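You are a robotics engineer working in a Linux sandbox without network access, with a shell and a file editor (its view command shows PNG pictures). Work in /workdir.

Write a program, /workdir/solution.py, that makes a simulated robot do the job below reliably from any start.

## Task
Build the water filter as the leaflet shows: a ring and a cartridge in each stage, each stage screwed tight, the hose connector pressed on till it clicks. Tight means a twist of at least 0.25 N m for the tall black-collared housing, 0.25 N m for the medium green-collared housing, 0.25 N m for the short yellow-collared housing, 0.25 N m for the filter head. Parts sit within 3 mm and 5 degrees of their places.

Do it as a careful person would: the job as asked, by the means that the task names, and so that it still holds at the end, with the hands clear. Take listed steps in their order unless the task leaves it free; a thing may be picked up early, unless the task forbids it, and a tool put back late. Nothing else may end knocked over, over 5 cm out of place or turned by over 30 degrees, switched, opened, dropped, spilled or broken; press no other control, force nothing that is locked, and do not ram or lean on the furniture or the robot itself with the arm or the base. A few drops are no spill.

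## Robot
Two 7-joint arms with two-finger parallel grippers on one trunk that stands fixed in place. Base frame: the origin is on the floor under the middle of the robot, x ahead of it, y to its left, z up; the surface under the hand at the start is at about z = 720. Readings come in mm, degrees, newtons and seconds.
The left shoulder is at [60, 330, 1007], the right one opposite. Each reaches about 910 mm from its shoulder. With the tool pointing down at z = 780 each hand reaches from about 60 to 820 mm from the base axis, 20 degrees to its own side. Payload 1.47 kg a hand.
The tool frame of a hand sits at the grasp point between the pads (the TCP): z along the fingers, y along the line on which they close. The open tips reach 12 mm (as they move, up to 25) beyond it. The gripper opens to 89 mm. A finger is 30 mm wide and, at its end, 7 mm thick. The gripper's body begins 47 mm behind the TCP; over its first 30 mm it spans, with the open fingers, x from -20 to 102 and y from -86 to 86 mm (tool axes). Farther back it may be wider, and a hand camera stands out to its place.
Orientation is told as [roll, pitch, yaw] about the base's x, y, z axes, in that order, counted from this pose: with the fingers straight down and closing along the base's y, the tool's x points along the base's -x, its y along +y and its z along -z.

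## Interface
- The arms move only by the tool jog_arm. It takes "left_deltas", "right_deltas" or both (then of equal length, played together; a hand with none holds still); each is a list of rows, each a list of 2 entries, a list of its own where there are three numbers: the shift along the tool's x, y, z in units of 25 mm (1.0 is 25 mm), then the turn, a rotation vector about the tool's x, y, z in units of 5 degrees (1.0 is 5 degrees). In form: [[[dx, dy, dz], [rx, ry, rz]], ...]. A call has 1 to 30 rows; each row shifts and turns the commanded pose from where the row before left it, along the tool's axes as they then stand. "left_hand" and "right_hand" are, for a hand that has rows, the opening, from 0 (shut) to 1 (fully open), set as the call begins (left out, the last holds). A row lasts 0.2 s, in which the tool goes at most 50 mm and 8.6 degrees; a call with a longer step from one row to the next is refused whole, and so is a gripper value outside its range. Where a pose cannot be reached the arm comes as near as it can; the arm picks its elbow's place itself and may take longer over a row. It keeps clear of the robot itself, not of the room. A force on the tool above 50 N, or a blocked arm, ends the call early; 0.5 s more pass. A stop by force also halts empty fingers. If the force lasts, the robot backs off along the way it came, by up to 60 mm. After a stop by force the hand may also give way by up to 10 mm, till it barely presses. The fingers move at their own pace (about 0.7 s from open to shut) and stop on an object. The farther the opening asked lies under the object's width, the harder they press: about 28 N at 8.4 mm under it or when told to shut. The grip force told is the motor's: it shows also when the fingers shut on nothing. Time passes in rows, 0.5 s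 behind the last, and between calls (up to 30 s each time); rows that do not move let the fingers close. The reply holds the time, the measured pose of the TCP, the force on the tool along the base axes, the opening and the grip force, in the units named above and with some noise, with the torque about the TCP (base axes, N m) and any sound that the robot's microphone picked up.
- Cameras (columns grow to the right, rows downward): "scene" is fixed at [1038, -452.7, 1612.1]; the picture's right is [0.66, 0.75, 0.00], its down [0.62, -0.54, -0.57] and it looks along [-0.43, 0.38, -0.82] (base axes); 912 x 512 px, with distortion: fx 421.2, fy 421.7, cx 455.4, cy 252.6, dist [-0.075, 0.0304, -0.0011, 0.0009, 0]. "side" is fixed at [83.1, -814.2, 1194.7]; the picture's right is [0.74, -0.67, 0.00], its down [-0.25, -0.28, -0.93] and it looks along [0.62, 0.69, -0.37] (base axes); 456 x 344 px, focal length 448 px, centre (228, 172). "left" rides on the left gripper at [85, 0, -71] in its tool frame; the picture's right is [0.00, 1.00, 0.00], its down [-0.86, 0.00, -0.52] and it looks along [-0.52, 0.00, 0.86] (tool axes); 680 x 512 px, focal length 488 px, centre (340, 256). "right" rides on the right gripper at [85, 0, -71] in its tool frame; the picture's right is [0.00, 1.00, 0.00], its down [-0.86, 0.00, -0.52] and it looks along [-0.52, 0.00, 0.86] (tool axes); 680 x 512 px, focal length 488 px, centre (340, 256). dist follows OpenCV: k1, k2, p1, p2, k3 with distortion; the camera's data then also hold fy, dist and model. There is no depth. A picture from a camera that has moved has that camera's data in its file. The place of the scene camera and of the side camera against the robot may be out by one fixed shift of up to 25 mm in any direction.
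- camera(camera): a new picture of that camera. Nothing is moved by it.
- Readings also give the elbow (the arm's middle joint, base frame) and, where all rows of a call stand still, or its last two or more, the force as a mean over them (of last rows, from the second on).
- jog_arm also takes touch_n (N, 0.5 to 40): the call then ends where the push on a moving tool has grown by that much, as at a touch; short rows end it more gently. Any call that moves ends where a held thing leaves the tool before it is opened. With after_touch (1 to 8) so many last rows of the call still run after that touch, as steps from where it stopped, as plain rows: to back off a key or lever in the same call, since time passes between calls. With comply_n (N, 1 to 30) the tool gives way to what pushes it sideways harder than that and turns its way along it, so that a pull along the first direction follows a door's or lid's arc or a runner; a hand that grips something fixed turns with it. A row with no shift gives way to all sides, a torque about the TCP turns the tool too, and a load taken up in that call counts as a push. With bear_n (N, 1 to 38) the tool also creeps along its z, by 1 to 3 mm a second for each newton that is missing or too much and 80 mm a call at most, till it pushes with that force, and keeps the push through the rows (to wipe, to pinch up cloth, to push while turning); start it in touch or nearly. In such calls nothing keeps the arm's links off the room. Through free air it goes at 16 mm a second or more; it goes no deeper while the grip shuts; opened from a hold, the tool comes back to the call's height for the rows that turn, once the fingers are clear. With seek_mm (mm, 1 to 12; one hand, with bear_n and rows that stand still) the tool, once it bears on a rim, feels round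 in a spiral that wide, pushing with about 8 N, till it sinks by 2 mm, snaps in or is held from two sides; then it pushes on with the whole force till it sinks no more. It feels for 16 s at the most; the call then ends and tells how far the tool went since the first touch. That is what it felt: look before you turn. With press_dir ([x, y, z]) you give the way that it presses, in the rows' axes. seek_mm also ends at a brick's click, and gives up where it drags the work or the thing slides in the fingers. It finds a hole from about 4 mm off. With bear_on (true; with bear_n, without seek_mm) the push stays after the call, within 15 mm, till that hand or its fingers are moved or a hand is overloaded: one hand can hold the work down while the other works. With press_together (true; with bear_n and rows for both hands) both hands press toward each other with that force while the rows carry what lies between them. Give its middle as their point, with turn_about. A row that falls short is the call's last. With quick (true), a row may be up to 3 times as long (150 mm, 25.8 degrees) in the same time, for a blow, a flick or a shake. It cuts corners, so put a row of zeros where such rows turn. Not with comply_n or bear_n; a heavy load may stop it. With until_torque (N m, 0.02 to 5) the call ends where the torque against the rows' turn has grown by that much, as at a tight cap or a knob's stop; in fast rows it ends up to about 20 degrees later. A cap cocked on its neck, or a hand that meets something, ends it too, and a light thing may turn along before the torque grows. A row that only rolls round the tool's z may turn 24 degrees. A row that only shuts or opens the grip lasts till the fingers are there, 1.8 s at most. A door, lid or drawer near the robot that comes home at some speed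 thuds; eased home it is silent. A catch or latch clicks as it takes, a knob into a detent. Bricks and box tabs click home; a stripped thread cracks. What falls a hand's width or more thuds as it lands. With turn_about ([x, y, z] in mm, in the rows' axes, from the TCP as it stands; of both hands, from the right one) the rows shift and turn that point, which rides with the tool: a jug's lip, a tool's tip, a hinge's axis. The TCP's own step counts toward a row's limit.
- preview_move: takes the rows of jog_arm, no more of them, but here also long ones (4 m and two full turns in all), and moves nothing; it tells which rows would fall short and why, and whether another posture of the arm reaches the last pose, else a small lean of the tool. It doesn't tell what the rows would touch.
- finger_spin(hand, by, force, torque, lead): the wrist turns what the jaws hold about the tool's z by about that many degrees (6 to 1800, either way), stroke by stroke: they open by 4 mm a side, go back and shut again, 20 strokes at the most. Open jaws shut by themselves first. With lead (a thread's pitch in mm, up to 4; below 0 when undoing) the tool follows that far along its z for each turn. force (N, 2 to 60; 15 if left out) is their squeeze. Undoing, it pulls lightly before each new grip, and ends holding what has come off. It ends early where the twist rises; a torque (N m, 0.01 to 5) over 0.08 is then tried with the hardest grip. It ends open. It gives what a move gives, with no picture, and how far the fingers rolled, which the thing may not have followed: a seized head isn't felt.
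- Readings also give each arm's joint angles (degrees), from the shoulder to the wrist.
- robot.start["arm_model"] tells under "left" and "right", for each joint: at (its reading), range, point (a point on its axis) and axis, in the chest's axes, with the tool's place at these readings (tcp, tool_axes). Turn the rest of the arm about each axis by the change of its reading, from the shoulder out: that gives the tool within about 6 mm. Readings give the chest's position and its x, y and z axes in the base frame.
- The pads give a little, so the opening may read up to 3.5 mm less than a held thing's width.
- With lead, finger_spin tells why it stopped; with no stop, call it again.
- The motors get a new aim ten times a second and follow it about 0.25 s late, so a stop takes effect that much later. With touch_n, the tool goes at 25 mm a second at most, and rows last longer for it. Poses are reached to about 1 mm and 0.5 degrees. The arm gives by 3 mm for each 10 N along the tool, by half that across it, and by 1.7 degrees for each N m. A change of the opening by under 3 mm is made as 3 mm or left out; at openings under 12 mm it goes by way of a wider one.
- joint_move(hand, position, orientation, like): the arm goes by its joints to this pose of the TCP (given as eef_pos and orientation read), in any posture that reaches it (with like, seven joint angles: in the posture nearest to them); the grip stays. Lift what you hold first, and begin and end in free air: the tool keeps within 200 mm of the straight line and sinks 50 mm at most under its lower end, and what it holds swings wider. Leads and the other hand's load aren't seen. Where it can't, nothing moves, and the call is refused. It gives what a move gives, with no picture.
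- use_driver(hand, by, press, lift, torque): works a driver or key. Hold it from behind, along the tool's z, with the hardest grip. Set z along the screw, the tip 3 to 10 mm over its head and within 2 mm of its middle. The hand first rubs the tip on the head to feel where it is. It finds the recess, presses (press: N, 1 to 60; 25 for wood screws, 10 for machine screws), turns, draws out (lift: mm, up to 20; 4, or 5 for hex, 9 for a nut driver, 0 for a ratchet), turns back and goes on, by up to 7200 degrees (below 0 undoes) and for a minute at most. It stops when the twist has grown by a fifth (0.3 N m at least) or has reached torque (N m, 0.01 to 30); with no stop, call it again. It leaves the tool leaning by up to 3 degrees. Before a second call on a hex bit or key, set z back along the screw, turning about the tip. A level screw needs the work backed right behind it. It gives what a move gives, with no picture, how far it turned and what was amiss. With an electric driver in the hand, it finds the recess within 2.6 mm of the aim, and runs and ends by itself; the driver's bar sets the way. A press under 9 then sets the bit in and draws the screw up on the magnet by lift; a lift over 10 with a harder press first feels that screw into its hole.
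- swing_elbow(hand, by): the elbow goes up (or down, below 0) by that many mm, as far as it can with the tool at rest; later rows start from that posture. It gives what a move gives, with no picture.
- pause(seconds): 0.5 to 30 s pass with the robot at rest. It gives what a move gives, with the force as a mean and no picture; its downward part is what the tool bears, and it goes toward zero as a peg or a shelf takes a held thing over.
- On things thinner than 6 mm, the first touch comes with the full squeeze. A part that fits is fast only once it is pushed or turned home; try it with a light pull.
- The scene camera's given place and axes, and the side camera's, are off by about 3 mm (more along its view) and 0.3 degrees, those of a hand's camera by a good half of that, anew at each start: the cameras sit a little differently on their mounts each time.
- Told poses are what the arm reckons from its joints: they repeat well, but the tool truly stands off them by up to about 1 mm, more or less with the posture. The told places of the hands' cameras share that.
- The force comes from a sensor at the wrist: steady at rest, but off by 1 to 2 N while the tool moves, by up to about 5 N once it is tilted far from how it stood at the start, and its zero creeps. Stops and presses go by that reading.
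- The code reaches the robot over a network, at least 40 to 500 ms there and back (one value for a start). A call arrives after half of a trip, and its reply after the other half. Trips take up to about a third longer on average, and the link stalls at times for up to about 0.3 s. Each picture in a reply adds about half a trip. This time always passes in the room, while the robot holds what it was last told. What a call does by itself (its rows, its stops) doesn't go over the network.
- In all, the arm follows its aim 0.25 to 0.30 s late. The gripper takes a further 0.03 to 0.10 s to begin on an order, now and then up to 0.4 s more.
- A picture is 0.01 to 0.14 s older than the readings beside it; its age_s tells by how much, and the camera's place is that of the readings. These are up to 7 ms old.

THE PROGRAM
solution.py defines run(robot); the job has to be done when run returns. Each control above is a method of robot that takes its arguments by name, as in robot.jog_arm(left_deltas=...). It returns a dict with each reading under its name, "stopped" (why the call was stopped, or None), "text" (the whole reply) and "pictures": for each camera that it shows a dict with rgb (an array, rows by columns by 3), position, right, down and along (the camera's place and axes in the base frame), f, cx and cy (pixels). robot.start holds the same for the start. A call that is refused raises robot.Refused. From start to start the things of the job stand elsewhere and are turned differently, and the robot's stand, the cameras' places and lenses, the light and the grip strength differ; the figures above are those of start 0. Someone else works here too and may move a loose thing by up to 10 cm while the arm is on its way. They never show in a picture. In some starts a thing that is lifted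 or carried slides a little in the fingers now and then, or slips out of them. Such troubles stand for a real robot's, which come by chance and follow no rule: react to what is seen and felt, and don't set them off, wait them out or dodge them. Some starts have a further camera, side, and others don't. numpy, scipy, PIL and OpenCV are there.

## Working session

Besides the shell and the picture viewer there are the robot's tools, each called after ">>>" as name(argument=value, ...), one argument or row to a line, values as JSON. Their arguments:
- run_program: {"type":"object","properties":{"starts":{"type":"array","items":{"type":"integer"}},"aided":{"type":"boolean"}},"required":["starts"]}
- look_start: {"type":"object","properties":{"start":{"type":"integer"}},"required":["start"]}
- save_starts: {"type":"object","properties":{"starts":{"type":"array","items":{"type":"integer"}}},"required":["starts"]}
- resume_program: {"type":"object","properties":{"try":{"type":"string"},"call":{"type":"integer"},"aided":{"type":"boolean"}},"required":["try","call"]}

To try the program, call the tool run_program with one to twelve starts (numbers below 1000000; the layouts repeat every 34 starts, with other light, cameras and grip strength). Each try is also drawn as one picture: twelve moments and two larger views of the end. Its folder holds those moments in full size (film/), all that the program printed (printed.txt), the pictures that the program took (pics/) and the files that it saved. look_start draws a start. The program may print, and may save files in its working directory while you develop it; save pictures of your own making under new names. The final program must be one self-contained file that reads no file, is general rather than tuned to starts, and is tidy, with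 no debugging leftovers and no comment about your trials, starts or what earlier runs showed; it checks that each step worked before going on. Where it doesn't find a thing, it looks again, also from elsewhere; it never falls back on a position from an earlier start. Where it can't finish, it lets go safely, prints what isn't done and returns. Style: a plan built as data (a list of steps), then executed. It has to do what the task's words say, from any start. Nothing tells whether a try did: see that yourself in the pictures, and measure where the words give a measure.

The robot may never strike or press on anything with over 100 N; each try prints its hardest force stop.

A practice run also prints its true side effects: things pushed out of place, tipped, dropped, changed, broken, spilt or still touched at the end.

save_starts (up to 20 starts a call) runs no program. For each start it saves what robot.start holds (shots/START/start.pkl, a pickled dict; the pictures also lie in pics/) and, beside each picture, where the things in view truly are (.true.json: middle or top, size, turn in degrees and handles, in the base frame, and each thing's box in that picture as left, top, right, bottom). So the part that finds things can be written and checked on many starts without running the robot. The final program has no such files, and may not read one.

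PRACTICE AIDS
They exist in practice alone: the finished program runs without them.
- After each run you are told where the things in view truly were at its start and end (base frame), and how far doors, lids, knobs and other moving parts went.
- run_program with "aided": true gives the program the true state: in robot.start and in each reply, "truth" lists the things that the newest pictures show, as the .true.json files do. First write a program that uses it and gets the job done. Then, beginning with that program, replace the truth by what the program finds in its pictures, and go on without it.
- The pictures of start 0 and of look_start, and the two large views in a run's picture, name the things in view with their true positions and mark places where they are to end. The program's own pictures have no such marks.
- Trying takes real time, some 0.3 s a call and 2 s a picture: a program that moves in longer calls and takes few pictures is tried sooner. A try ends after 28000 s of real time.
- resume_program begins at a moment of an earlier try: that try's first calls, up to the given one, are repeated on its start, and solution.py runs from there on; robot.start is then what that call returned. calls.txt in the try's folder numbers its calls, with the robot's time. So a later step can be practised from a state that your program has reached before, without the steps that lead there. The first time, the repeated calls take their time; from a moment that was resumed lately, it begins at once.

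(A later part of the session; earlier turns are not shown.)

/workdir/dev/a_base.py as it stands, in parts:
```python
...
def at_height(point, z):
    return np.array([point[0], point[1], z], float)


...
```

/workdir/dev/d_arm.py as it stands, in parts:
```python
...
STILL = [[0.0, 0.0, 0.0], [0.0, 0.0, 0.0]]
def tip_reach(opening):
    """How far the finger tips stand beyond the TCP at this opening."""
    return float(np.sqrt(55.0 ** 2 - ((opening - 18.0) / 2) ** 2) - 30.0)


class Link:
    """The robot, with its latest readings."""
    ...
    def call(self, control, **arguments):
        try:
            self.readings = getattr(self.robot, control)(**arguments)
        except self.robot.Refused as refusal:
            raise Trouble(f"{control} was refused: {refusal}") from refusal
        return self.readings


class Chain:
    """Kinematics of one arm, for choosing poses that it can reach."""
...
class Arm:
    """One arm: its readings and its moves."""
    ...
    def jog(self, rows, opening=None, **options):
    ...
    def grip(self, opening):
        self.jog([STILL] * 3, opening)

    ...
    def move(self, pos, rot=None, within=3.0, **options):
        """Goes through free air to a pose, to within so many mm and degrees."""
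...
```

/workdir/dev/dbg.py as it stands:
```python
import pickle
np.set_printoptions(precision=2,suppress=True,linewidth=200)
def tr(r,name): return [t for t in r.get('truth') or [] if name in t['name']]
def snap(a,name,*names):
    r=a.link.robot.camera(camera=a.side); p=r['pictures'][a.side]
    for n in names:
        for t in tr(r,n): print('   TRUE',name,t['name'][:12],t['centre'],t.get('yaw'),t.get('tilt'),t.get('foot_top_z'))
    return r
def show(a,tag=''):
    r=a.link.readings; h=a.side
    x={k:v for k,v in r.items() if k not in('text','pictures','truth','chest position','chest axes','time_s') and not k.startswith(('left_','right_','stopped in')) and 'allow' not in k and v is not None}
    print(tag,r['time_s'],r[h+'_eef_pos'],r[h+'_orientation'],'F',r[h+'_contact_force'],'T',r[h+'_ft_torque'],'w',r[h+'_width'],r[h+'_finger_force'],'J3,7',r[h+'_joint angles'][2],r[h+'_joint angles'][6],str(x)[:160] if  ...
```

```bash
cd /workdir; D=$(ls -d runs/* | tail -1); echo $D; cut -c1-210 $D/printed.txt
```

```text
runs/008_start16
 19.7 [544.3, -208.8, 761.6] [-0.2, 0.0, 90.1] F [1.2, 0.4, 3.6] T [0.06, -0.07, 0.02] w 22.4 0.3 J3,7 7.1 107.8 
   TRUE w0 [568.0, -209.0, 739.0] 0 [55.0, 55.0, 4.0] [737.0, 740.0]
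wall 21.6 [544.0, -209.2, 761.7] [-0.4, 0.0, 90.1] F [2.0, 0.5, 3.3] T [0.01, -0.06, 0.03] w 10.8 28.6 J3,7 7.0 107.8 
   TRUE w1 [566.0, -209.0, 739.0] 3 [55.0, 55.0, 4.0] [736.0, 742.0]
 23.9 [543.1, -209.7, 828.4] [0.2, 0.1, 90.0] F [0.1, -0.2, -0.2] T [0.04, 0.02, -0.01] w 10.8 28.1 J3,7 7.8 106.3 
   TRUE w2 [565.0, -210.0, 806.0] 2 [55.0, 55.0, 4.0] [803.0, 809.0]
 29.1 [587.5, 9.1, 830.3] [-0.1, -0.3, 90.0] F [0.2, -0.3, 0.0] T [0.04, 0.02, -0.01] w 10.8 28.0 J3,7 9.6 126.7 
[610.   9. 808.] [612.   9. 752.]
 34.0 [589.1, 8.9, 811.0] [-0.1, -0.3, 90.0] F [0.0, -0.3, -0.1] T [0.04, -0.01, 0.0] w 10.8 28.1 J3,7 9.2 126.7 
   TRUE w4 [611.0, 9.0, 789.0] 2 [55.0, 55.0, 4.0] [786.0, 791.0]
   TRUE w5 [613.0, 9.0, 774.0] 0 [55.0, 55.0, 4.0] [772.0, 775.0]
   TRUE w6 [613.0, 9.0, 774.0] 0 [55.0, 55.0, 4.0] [772.0, 775.0]
gripc 45.2 [698.9, -142.1, 786.7] [0.0, 0.4, 59.9] F [0.1, 0.0, 0.1] T [0.01, 0.0, 0.0] w 32.1 19.4 J3,7 1.4 137.4 
 52.8 [612.9, 9.6, 853.2] [0.4, -0.1, 90.2] F [0.0, 0.0, -0.4] T [0.0, 0.0, 0.0] w 32.1 19.2 J3,7 9.9 125.1 
 56.0 [611.9, 9.4, 835.1] [0.3, -0.1, 90.2] F [0.6, -0.2, 0.7] T [-0.01, -0.03, 0.0] w 32.1 19.5 J3,7 9.6 125.2 {'stopped': "stopped in row 12 (right hand): the force on the tool changed by as much as was asked
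   TRUE c5 carbon cartr [612.0, 9.0, 801.0] 45.0 0 [777.0, 824.0]
   TRUE c5 filter foot [612.0, 9.0, 752.0] -93.0 0 [720.0, 785.0]
griph 71.1 [682.2, 275.9, 785.0] [-0.1, 0.0, 45.2] F [0.0, 0.2, -0.1] T [-0.04, -0.01, 0.01] w 52.8 27.5 J3,7 7.4 -126.2 
   TRUE h2 tall black-c [612.0, 9.0, 872.0] -90.0 0 [839.0, 906.0]
 80.0 [611.9, 9.5, 855.0] [0.1, -0.1, 45.1] F [-0.1, 0.2, -0.6] T [-0.05, -0.01, 0.01] w 52.8 28.1 J3,7 14.1 -98.9 
 82.3 [612.3, 9.3, 842.5] [0.1, -0.1, 45.1] F [-0.1, 0.3, 0.3] T [-0.06, -0.02, 0.01] w 52.8 27.6 J3,7 12.0 -99.6 {'stopped': "stopped in row 8 (left hand): the force on the tool changed by as much as was asked
   TRUE h4 tall black-c [612.0, 9.0, 815.0] -90.0 0 [781.0, 848.0]
open 84.1 [612.3, 9.3, 842.5] [0.1, -0.1, 45.1] F [0.0, 0.2, 0.0] T [-0.04, 0.02, 0.02] w 68.5 0.1 J3,7 12.0 -99.6 
regrip 88.8 [612.1, 9.6, 842.9] [0.0, 0.0, -50.5] F [0.0, 0.2, 0.1] T [-0.04, 0.02, 0.01] w 54.0 27.9 J3,7 -34.7 144.9 
stroke 95.5 [611.9, 9.3, 841.1] [0.0, 0.0, -20.5] F [0.1, 0.6, 2.6] T [-0.01, 0.01, 0.02] w 54.0 27.6 J3,7 24.4 -160.0 
   TRUE s tall black-c [612.0, 9.0, 813.0] -60.0 0 [780.0, 847.0]
   TRUE s filter foot [612.0, 9.0, 752.0] -93.0 0 [720.0, 785.0]
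open 97.2 [611.7, 9.4, 840.1] [0.0, 0.0, -20.5] F [0.0, 0.1, 0.2] T [-0.02, 0.0, 0.0] w 68.0 0.0 J3,7 24.4 -160.0 
regrip 102.3 [612.0, 9.5, 839.9] [0.1, -0.1, -55.4] F [-0.1, 0.4, 0.0] T [-0.05, -0.01, 0.01] w 54.5 28.0 J3,7 -35.6 139.6 
stroke 109.0 [611.9, 9.5, 838.1] [0.1, 0.0, -25.7] F [-0.3, 0.6, 2.8] T [-0.02, 0.02, 0.03] w 54.5 27.7 J3,7 25.4 -164.6 
   TRUE s tall black-c [612.0, 9.0, 811.0] -31.0 0 [778.0, 845.0]
   TRUE s filter foot [612.0, 9.0, 752.0] -93.0 0 [720.0, 785.0]
open 110.7 [612.0, 9.4, 837.0] [0.1, 0.0, -25.2] F [0.1, 0.0, 0.0] T [-0.01, 0.01, 0.0] w 67.6 0.1 J3,7 25.2 -164.2 
regrip 116.0 [612.2, 9.4, 837.0] [-0.2, -0.2, -56.1] F [0.1, 0.2, -0.1] T [-0.03, 0.03, 0.0] w 54.5 27.5 J3,7 -34.9 138.8 
stroke 123.2 [611.9, 9.3, 834.7] [-0.2, -0.2, -26.3] F [-0.1, 1.1, 3.5] T [-0.22, 0.18, -0.03] w 54.5 27.6 J3,7 26.2 -164.9 
   TRUE s tall black-c [612.0, 9.0, 809.0] -1.0 0 [776.0, 843.0]
   TRUE s filter foot [612.0, 9.0, 752.0] -93.0 0 [720.0, 785.0]
open 124.8 [611.8, 8.9, 833.5] [-0.2, 0.0, -26.1] F [0.1, 0.0, 0.0] T [-0.01, 0.03, 0.01] w 67.6 0.0 J3,7 26.1 -164.7 
regrip 130.5 [612.3, 9.4, 834.5] [-0.2, 0.0, -56.6] F [-0.8, 0.8, 3.4] T [-0.19, 0.45, -0.03] w 54.5 27.9 J3,7 -34.3 138.6 
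stroke 133.6 [611.3, 8.8, 833.8] [-0.3, 0.0, -150.5] F [-0.2, 0.5, 0.2] T [-0.21, -0.02, -0.44] w 54.5 27.6 J3,7 -17.8 52.3 {'stopped': 'stopped in row 10 (left hand): the torque grew by the amount asked; the c
   TRUE s tall black-c [612.0, 9.0, 809.0] -97.0 0 [775.0, 842.0]
   TRUE s filter foot [612.0, 9.0, 752.0] -93.0 0 [720.0, 785.0]
creep 135.6 [612.0, 9.1, 833.5] [-0.2, -0.1, -151.6] F [-1.7, -1.5, 0.9] T [0.19, 0.17, 0.64] w 54.5 27.8 J3,7 -17.5 51.1 
   TRUE s tall black-c [612.0, 9.0, 809.0] -97.0 0 [775.0, 842.0]
   TRUE s filter foot [612.0, 9.0, 752.0] -93.0 0 [720.0, 785.0]
   TRUE e tall black-c [612.0, 9.0, 809.0] -97.0 0 [775.0, 842.0]
   TRUE e filter foot [612.0, 9.0, 752.0] -93.0 0 [720.0, 785.0]
   TRUE e [613.0, 9.0, 774.0] 0 [55.0, 55.0, 4.0] [772.0, 775.0]
                                                                                                                                                                                                                  
```

```bash
cd /workdir
tail -14 runs/008_start16/calls.txt
cat > dev/e5.py <<'E'
def run(robot):
    link=Link(robot); S=robot.start
    print(list(S))
    if 'arm_model' not in S:
        Chain.__init__=lambda s,a,b: None
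    L=Arm(link,'left')
    def sh(t):
        r=link.readings; print(t,r['left_orientation'][2],'z',r['left_eef_pos'][2],'F',r['left_contact_force'],'T',r['left_ft_torque'],r.get('left_mean force'),(r['stopped'] or '')[:20])
    r=L.jog([[[0,0,0],[0,0,5/5]]]*30,until_torque=0.08); sh('stroke'); print(r['text']); snap(L,'s','tall','foot')
    for k in range(3): L.jog([STILL]*2); sh('rest')
    for k in range(14):
        r=L.jog([[[0,0,0],[0,0,.5/5]]]*2+[STILL]*2); sh('creep')
    snap(L,'s','tall','foot')
    for k in range(3): L.jog([STILL]*2); sh('rest')
    for k in range(14):
        r=L.jog([[[0,0,0],[0,0,-.5/5]]]*2+[STILL]*2); sh('back')
    snap(L,'s','tall','foot')
    print(' '*2500)
E
cat dev/a_base.py dev/d_arm.py dev/dbg.py dev/e5.py > solution.py
```

```text
63 116.0 s jog_arm
64 123.2 s jog_arm
65 123.3 s camera
66 124.8 s jog_arm
67 128.7 s jog_arm
68 130.5 s jog_arm
69 133.6 s jog_arm
70 133.8 s camera
71 135.6 s jog_arm
72 135.7 s camera
73 137.3 s jog_arm
74 138.8 s jog_arm
75 138.9 s camera
76 139.1 s camera
```

>>> resume_program(
  try="008_start16",
  call=68,
  aided=true,
)

```text
start 16: the program ran to its end; ended at 187 s after 38 calls; force stops 0; side effects: tall housing is still touched; picture: runs/009_start16/film.png
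truly, at the start (base frame, mm): filter foot middle [612.0, 9.0, 752.0], turned -93.0 degrees; sealing ring middle [568.0, -209.0, 739.0], turned -91.0 degrees; carbon cartridge middle [699.0, -142.0, 753.0], turned 15.0 degrees; sealing ring middle [567.0, -287.0, 739.0], turned -91.0 degrees; zeolite cartridge middle [646.0, -149.0, 749.0], turned 19.0 degrees; sealing ring middle [646.0, -210.0, 739.0], turned -91.0 degrees; felt cartridge middle [566.0, -134.0, 745.0], turned -91.0 degrees; sealing ring middle [645.0, -288.0, 739.0], turned -91.0 degrees; mesh cartridge middle [750.0, -218.0, 736.0], turned -82.0 degrees; tall black-collared housing middle [682.0, 276.0, 757.0], turned -90.0 degrees; medium green-collared housing middle [682.0, 184.0, 753.0], turned -90.0 degrees; short yellow-collared housing middle [563.0, 294.0, 749.0], turned 80.0 degrees; filter head middle [556.0, 189.0, 747.0], turned 153.0 degrees; hose connector middle [711.0, -290.0, 752.0], turned -91.0 degrees; green housing tray middle [630.0, 230.0, 728.0], turned -90.0 degrees; paint brush middle [769.0, 428.0, 726.0], turned -28.0 degrees
truly, at the end (base frame, mm): filter foot middle [612.0, 10.0, 752.0], turned -93.0 degrees; sealing ring middle [613.0, 9.0, 774.0], turned -97.0 degrees; carbon cartridge middle [611.0, 10.0, 801.0], turned 46.0 degrees; sealing ring middle [566.0, -287.0, 739.0], turned -91.0 degrees; zeolite cartridge middle [646.0, -149.0, 749.0], turned 19.0 degrees; sealing ring middle [646.0, -210.0, 739.0], turned -91.0 degrees; felt cartridge middle [565.0, -134.0, 745.0], turned -91.0 degrees; sealing ring middle [644.0, -288.0, 739.0], turned -91.0 degrees; mesh cartridge middle [750.0, -218.0, 736.0], turned -82.0 degrees; tall black-collared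 housing middle [612.0, 10.0, 809.0], turned -88.0 degrees; medium green-collared housing middle [682.0, 184.0, 753.0], turned -90.0 degrees; short yellow-collared housing middle [563.0, 294.0, 749.0], turned 80.0 degrees; filter head middle [556.0, 189.0, 747.0], turned 153.0 degrees; hose connector middle [710.0, -290.0, 752.0], turned -91.0 degrees; green housing tray middle [630.0, 230.0, 728.0], turned -90.0 degrees; cartridge board middle [634.0, -215.0, 728.0], turned -91.0 degrees
```

```bash
cd /workdir; D=$(ls -d runs/* | tail -1); echo $D; cut -c1-500 $D/printed.txt | grep -v "^right_\|^chest"
```

```text
runs/009_start16
['stopped', 'text', 'time_s', 'left_eef_pos', 'left_orientation', 'left_contact_force', 'left_mean force', 'left_ft_torque', 'left_width', 'left_finger_force', 'left_joint angles', 'left_elbow', 'right_eef_pos', 'right_orientation', 'right_contact_force', 'right_mean force', 'right_ft_torque', 'right_width', 'right_finger_force', 'right_joint angles', 'right_elbow', "left joints allow a turn about the tool's z of", 'chest position', 'chest axes', 'truth', 'pictures', 'arm_model']
stroke -143.4 z 833.8 F [-0.3, 0.9, 0.0] T [-0.54, -0.32, -0.04] None stopped in row 19 (l
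time_s: 136.9
left_eef_pos: [612.3, 9.4, 833.8]
left_orientation: [-0.2, 0.1, -143.4]
left_contact_force: [-0.3, 0.9, 0.0]
left_ft_torque: [-0.54, -0.32, -0.04]
left_width: 54.5
left_finger_force: 28.1
left_joint angles: [44.1, 42.4, -19.3, 80.6, 14.7, 59.7, 58.6]
left_elbow: [240.1, 178.9, 1190.2]
left joints allow a turn about the tool's z of: [260.0, -130.0]
stopped in row 19 (left hand): the torque grew by the amount asked; the commanded pose is now the measured one
   TRUE s tall black-c [612.0, 9.0, 809.0] -88.0 0 [775.0, 842.0]
   TRUE s filter foot [612.0, 9.0, 752.0] -93.0 0 [720.0, 785.0]
rest -143.3 z 833.7 F [-1.0, 1.1, 0.8] T [-0.27, -0.09, 0.05] [0.23, 0.06, 0.73] 
rest -143.3 z 833.7 F [0.0, 0.8, -0.1] T [-0.54, -0.34, -0.01] [0.13, 0.03, 0.58] 
rest -143.3 z 833.7 F [-1.4, 1.2, 0.6] T [-0.27, -0.1, 0.08] [0.08, 0.13, 0.43] 
creep -144.0 z 833.6 F [0.5, -0.8, 0.3] T [0.43, 0.35, 0.04] [0.01, 0.18, 0.55] 
creep -145.2 z 833.5 F [-1.3, 1.4, 0.5] T [-0.33, -0.16, 0.11] [-0.08, 0.23, 0.58] 
creep -146.3 z 833.4 F [0.3, -0.9, 0.7] T [0.51, 0.33, 0.11] [0.01, 0.15, 0.69] 
creep -147.2 z 833.3 F [0.5, -0.9, 0.5] T [0.51, 0.32, 0.07] [0.2, 0.1, 0.63] 
creep -148.1 z 833.3 F [2.1, -1.6, 0.1] T [0.28, 0.21, 0.02] [0.97, -0.48, 0.05] 
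creep -148.8 z 833.3 F [-1.3, 0.4, 0.9] T [0.2, 0.17, 0.4] [-0.22, 0.13, 0.34] 
creep -149.8 z 833.4 F [2.0, -1.6, -1.4] T [0.17, 0.16, -0.06] [0.71, -0.53, -0.28] 
creep -150.6 z 833.5 F [-1.0, 0.4, 0.0] T [-0.04, 0.03, 0.49] [0.27, -0.44, -0.82] 
creep -151.7 z 833.7 F [0.0, 0.5, -1.1] T [-0.51, -0.25, 0.3] [0.2, -0.6, -0.8] 
creep -152.4 z 833.8 F [-0.9, 0.2, 0.0] T [0.01, 0.01, 0.56] [0.29, -0.62, -0.86] 
creep -153.4 z 833.8 F [0.0, -1.0, -0.1] T [0.38, 0.2, 0.53] [0.69, -0.93, -0.87] 
creep -154.4 z 833.8 F [1.1, 0.3, -2.0] T [-0.52, -0.23, 0.28] [0.57, -0.58, -1.03] 
creep -155.4 z 833.8 F [1.9, 1.1, -1.6] T [-0.04, -0.02, 0.29] [0.77, 1.15, -0.85] 
creep -156.6 z 834.0 F [-0.6, 0.2, -0.1] T [0.36, 0.21, 0.5] [0.29, 0.55, -0.75] 
   TRUE s tall black-c [612.0, 9.0, 809.0] -96.0 0 [775.0, 842.0]
   TRUE s filter foot [612.0, 9.0, 752.0] -93.0 0 [720.0, 785.0]
rest -157.1 z 834.1 F [-1.5, 0.9, -0.2] T [-0.07, 0.0, 0.31] [-0.26, 0.14, -0.76] 
rest -157.2 z 834.1 F [0.9, -0.4, -1.5] T [-0.19, -0.05, -0.18] [-0.23, -0.1, -0.72] 
rest -157.3 z 834.2 F [-1.3, 0.3, -0.1] T [0.19, 0.13, 0.25] [-0.16, -0.09, -0.64] 
back -156.7 z 834.2 F [0.6, 0.8, -1.3] T [-0.46, -0.17, -0.41] [0.15, 0.49, -0.79] 
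back -155.9 z 834.2 F [-1.6, 1.6, -0.2] T [-0.34, -0.16, -0.21] [-0.61, 0.88, 0.11] 
back -154.5 z 834.0 F [0.9, -0.7, -0.1] T [-0.02, 0.04, -0.38] [-0.32, 0.29, 0.32] 
back -153.8 z 833.8 F [-1.7, 1.2, 0.5] T [-0.27, -0.13, -0.11] [-0.35, 0.25, 0.36] 
back -152.7 z 833.7 F [0.2, -0.9, -0.1] T [0.44, 0.29, -0.24] [-0.26, 0.22, 0.32] 
back -151.5 z 833.6 F [1.0, 0.2, -0.1] T [-0.37, -0.13, -0.26] [0.03, 0.1, 0.3] 
back -150.4 z 833.5 F [1.2, 0.2, 0.0] T [-0.37, -0.14, -0.18] [0.2, 0.14, 0.48] 
back -149.2 z 833.5 F [-0.3, 1.3, 0.1] T [-0.54, -0.28, 0.0] [0.31, 0.13, 0.73] 
back -148.0 z 833.4 F [-0.4, 1.2, -0.1] T [-0.53, -0.32, 0.01] [0.22, 0.17, 0.54] 
back -147.4 z 833.4 F [0.6, -1.1, 0.3] T [0.45, 0.29, -0.12] [0.11, 0.07, 0.57] 
back -146.3 z 833.3 F [1.8, -1.3, -0.1] T [0.18, 0.19, -0.12] [0.3, 0.07, 0.52] 
back -145.1 z 833.3 F [0.7, -0.9, -0.1] T [0.52, 0.43, 0.1] [0.93, -0.4, 0.02] 
back -144.2 z 833.3 F [0.5, 0.1, 0.2] T [-0.36, -0.21, -0.07] [-0.4, 0.13, 0.43] 
back -143.5 z 833.3 F [-1.1, 1.2, 0.5] T [-0.31, -0.14, 0.06] [0.04, 0.12, 0.52] 
   TRUE s tall black-c [612.0, 10.0, 809.0] -88.0 0 [775.0, 842.0]
   TRUE s filter foot [612.0, 10.0, 752.0] -93.0 0 [720.0, 785.0]
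                                                                                                                                                                                                                                                                                                                                                                                                                                                                                                                    
```

```bash
cd /workdir; cat > dev/e5.py <<'E'
def run(robot):
    link=Link(robot); S=robot.start
    L=Arm(link,'left')
    def sh(t,n=8):
        T=[];F=[]
        for i in range(n):
            r=link.call('pause',seconds=0.5); T.append(r['left_ft_torque']); F.append(r['left_mean force'])
        T=np.array(T); s=robot.camera(camera='left')
        print(t,r['left_orientation'][2],'z',r['left_eef_pos'][2],'w',r['left_width'],'F',np.mean(F,0),'T',T.mean(0),'sd',T.std(0),[(x['yaw']) for x in tr(s,'tall')+tr(s,'foot')],[k for k in r if 'sound' in k or 'hear' in k])
    def roll(d,**k):
        r=L.jog([[[0,0,0],[0,0,np.sign(d)*1/5]]]*abs(d)+[STILL]*2,**k); show(L,'  ') if (r['stopped'] or len(r)>len(S)) else 0
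    sh('start')
    r=L.jog([[[0,0,0],[0,0,5/5]]]*16); sh('80')
    L.jog([[[0,0,1/25],[0,0,0]]]*3); sh('down3')
    L.jog([[[0,0,1/25],[0,0,0]]]*3); sh('down6')
    for k in range(12):
        roll(4); sh('creep',6)
    for k in range(4):
        roll(-4); sh('back',6)
    print(' '*2500)
E
cat dev/a_base.py dev/d_arm.py dev/dbg.py dev/e5.py > solution.py
```

```text
(no output)
```

>>> resume_program(
  try="008_start16",
  call=68,
  aided=true,
)

```text
start 16: the program ran to its end; ended at 320 s after 167 calls; force stops 0; side effects: tall housing is still touched; picture: runs/010_start16/film.png
truly, at the start (base frame, mm): filter foot middle [612.0, 9.0, 752.0], turned -93.0 degrees; sealing ring middle [568.0, -209.0, 739.0], turned -91.0 degrees; carbon cartridge middle [699.0, -142.0, 753.0], turned 15.0 degrees; sealing ring middle [567.0, -287.0, 739.0], turned -91.0 degrees; zeolite cartridge middle [646.0, -149.0, 749.0], turned 19.0 degrees; sealing ring middle [646.0, -210.0, 739.0], turned -91.0 degrees; felt cartridge middle [566.0, -134.0, 745.0], turned -91.0 degrees; sealing ring middle [645.0, -288.0, 739.0], turned -91.0 degrees; mesh cartridge middle [750.0, -218.0, 736.0], turned -82.0 degrees; tall black-collared housing middle [682.0, 276.0, 757.0], turned -90.0 degrees; medium green-collared housing middle [682.0, 184.0, 753.0], turned -90.0 degrees; short yellow-collared housing middle [563.0, 294.0, 749.0], turned 80.0 degrees; filter head middle [556.0, 189.0, 747.0], turned 153.0 degrees; hose connector middle [711.0, -290.0, 752.0], turned -91.0 degrees; green housing tray middle [630.0, 230.0, 728.0], turned -90.0 degrees; paint brush middle [769.0, 428.0, 726.0], turned -28.0 degrees
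truly, at the end (base frame, mm): filter foot middle [612.0, 10.0, 752.0], turned -92.0 degrees; sealing ring middle [612.0, 9.0, 774.0], turned -97.0 degrees; carbon cartridge middle [611.0, 10.0, 801.0], turned 46.0 degrees; sealing ring middle [566.0, -287.0, 739.0], turned -91.0 degrees; zeolite cartridge middle [646.0, -149.0, 749.0], turned 19.0 degrees; sealing ring middle [646.0, -210.0, 739.0], turned -91.0 degrees; felt cartridge middle [565.0, -134.0, 745.0], turned -91.0 degrees; sealing ring middle [644.0, -288.0, 739.0], turned -91.0 degrees; mesh cartridge middle [750.0, -218.0, 736.0], turned -82.0 degrees; tall black-collared housing middle [612.0, 10.0, 809.0], turned -98.0 degrees; medium green-collared housing middle [682.0, 184.0, 753.0], turned -90.0 degrees; short yellow-collared housing middle [563.0, 294.0, 749.0], turned 80.0 degrees; filter head middle [556.0, 189.0, 747.0], turned 153.0 degrees; hose connector middle [710.0, -290.0, 752.0], turned -91.0 degrees; green housing tray middle [630.0, 230.0, 728.0], turned -90.0 degrees; cartridge board middle [634.0, -215.0, 728.0], turned -91.0 degrees
```

```bash
cd /workdir; D=$(ls -d runs/* | tail -1); echo $D; cut -c1-300 $D/printed.txt | grep -v "^right_\|^chest\|^      "
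```

```text
runs/010_start16
start -56.6 z 834.3 w 54.5 F [-0.28  0.34  2.72] T [-0.01 -0.    0.01] sd [0.15 0.35 0.03] [-1.0, -93.0] []
80 -136.2 z 833.7 w 54.5 F [ 0.2  -0.06  0.39] T [0.04 0.11 0.04] sd [0.27 0.25 0.01] [-81.0, -93.0] []
down3 -136.2 z 833.3 w 54.5 F [-2.44  1.24  4.53] T [-0.05  0.   -0.01] sd [0.18 0.18 0.03] [-81.0, -93.0] []
down6 -136.2 z 832.8 w 54.5 F [-5.04  2.61  9.42] T [0.2  0.27 0.03] sd [0.05 0.05 0.01] [-81.0, -93.0] []
creep -140.3 z 833.3 w 54.0 F [-4.66  2.54  8.16] T [0.02 0.07 0.01] sd [0.22 0.17 0.03] [-73.0, -94.0] []
creep -144.6 z 833.0 w 54.0 F [-4.62  2.51  7.9 ] T [0.01 0.1  0.  ] sd [0.16 0.19 0.03] [-77.0, -94.0] []
creep -148.3 z 832.8 w 54.0 F [-5.37  3.12  8.27] T [-0.09 -0.03  0.  ] sd [0.18 0.18 0.02] [-80.0, -94.0] []
creep -152.2 z 832.4 w 54.0 F [-4.25  2.43  7.98] T [0.07 0.12 0.  ] sd [0.17 0.14 0.03] [-84.0, -94.0] []
creep -156.2 z 832.3 w 54.5 F [-4.7   1.81  8.19] T [0.16 0.08 0.01] sd [0.24 0.1  0.03] [-73.0, -94.0] []
creep -160.1 z 832.0 w 54.0 F [-3.45  1.93  6.87] T [ 0.17  0.09 -0.01] sd [0.24 0.09 0.03] [-77.0, -94.0] []
creep -164.3 z 831.9 w 54.0 F [-3.64  1.65  6.96] T [0.25 0.12 0.04] sd [0.1  0.03 0.02] [-81.0, -94.0] []
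creep -168.5 z 831.8 w 54.0 F [-3.77  1.99  7.13] T [0.03 0.06 0.04] sd [0.02 0.01 0.  ] [-86.0, -94.0] []
creep -172.8 z 831.0 w 53.2 F [-0.05  1.26  5.36] T [ 0.03  0.04 -0.16] sd [0.29 0.2  0.19] [-99.0, -94.0] []
creep -175.9 z 830.7 w 53.2 F [0.54 0.36 4.61] T [0.11 0.04 0.47] sd [0.25 0.12 0.21] [-100.0, -94.0] []
creep -179.1 z 830.1 w 53.6 F [0.12 0.06 4.64] T [0.05 0.04 0.75] sd [0.21 0.07 0.28] [-100.0, -94.0] []
creep 176.2 z 829.6 w 54.5 F [ 0.81 -0.75  3.12] T [-0.13  0.09  0.39] sd [0.18 0.06 0.23] [-100.0, -94.0] []
back 179.5 z 829.4 w 53.6 F [-0.93  0.58  3.96] T [0.04 0.05 0.03] sd [0.32 0.09 0.27] [-100.0, -94.0] []
back -176.5 z 829.2 w 53.2 F [1.68 0.77 3.46] T [ 0.07  0.01 -0.15] sd [0.36 0.13 0.25] [-100.0, -94.0] []
back -172.8 z 828.3 w 52.8 F [0.34 0.82 2.68] T [-0.14  0.01 -0.26] sd [0.5  0.28 0.22] [-99.0, -93.0] []
back -168.9 z 827.5 w 53.6 F [-0.31  0.57  1.95] T [ 0.19  0.2  -0.36] sd [0.37 0.17 0.26] [-98.0, -92.0] []
```

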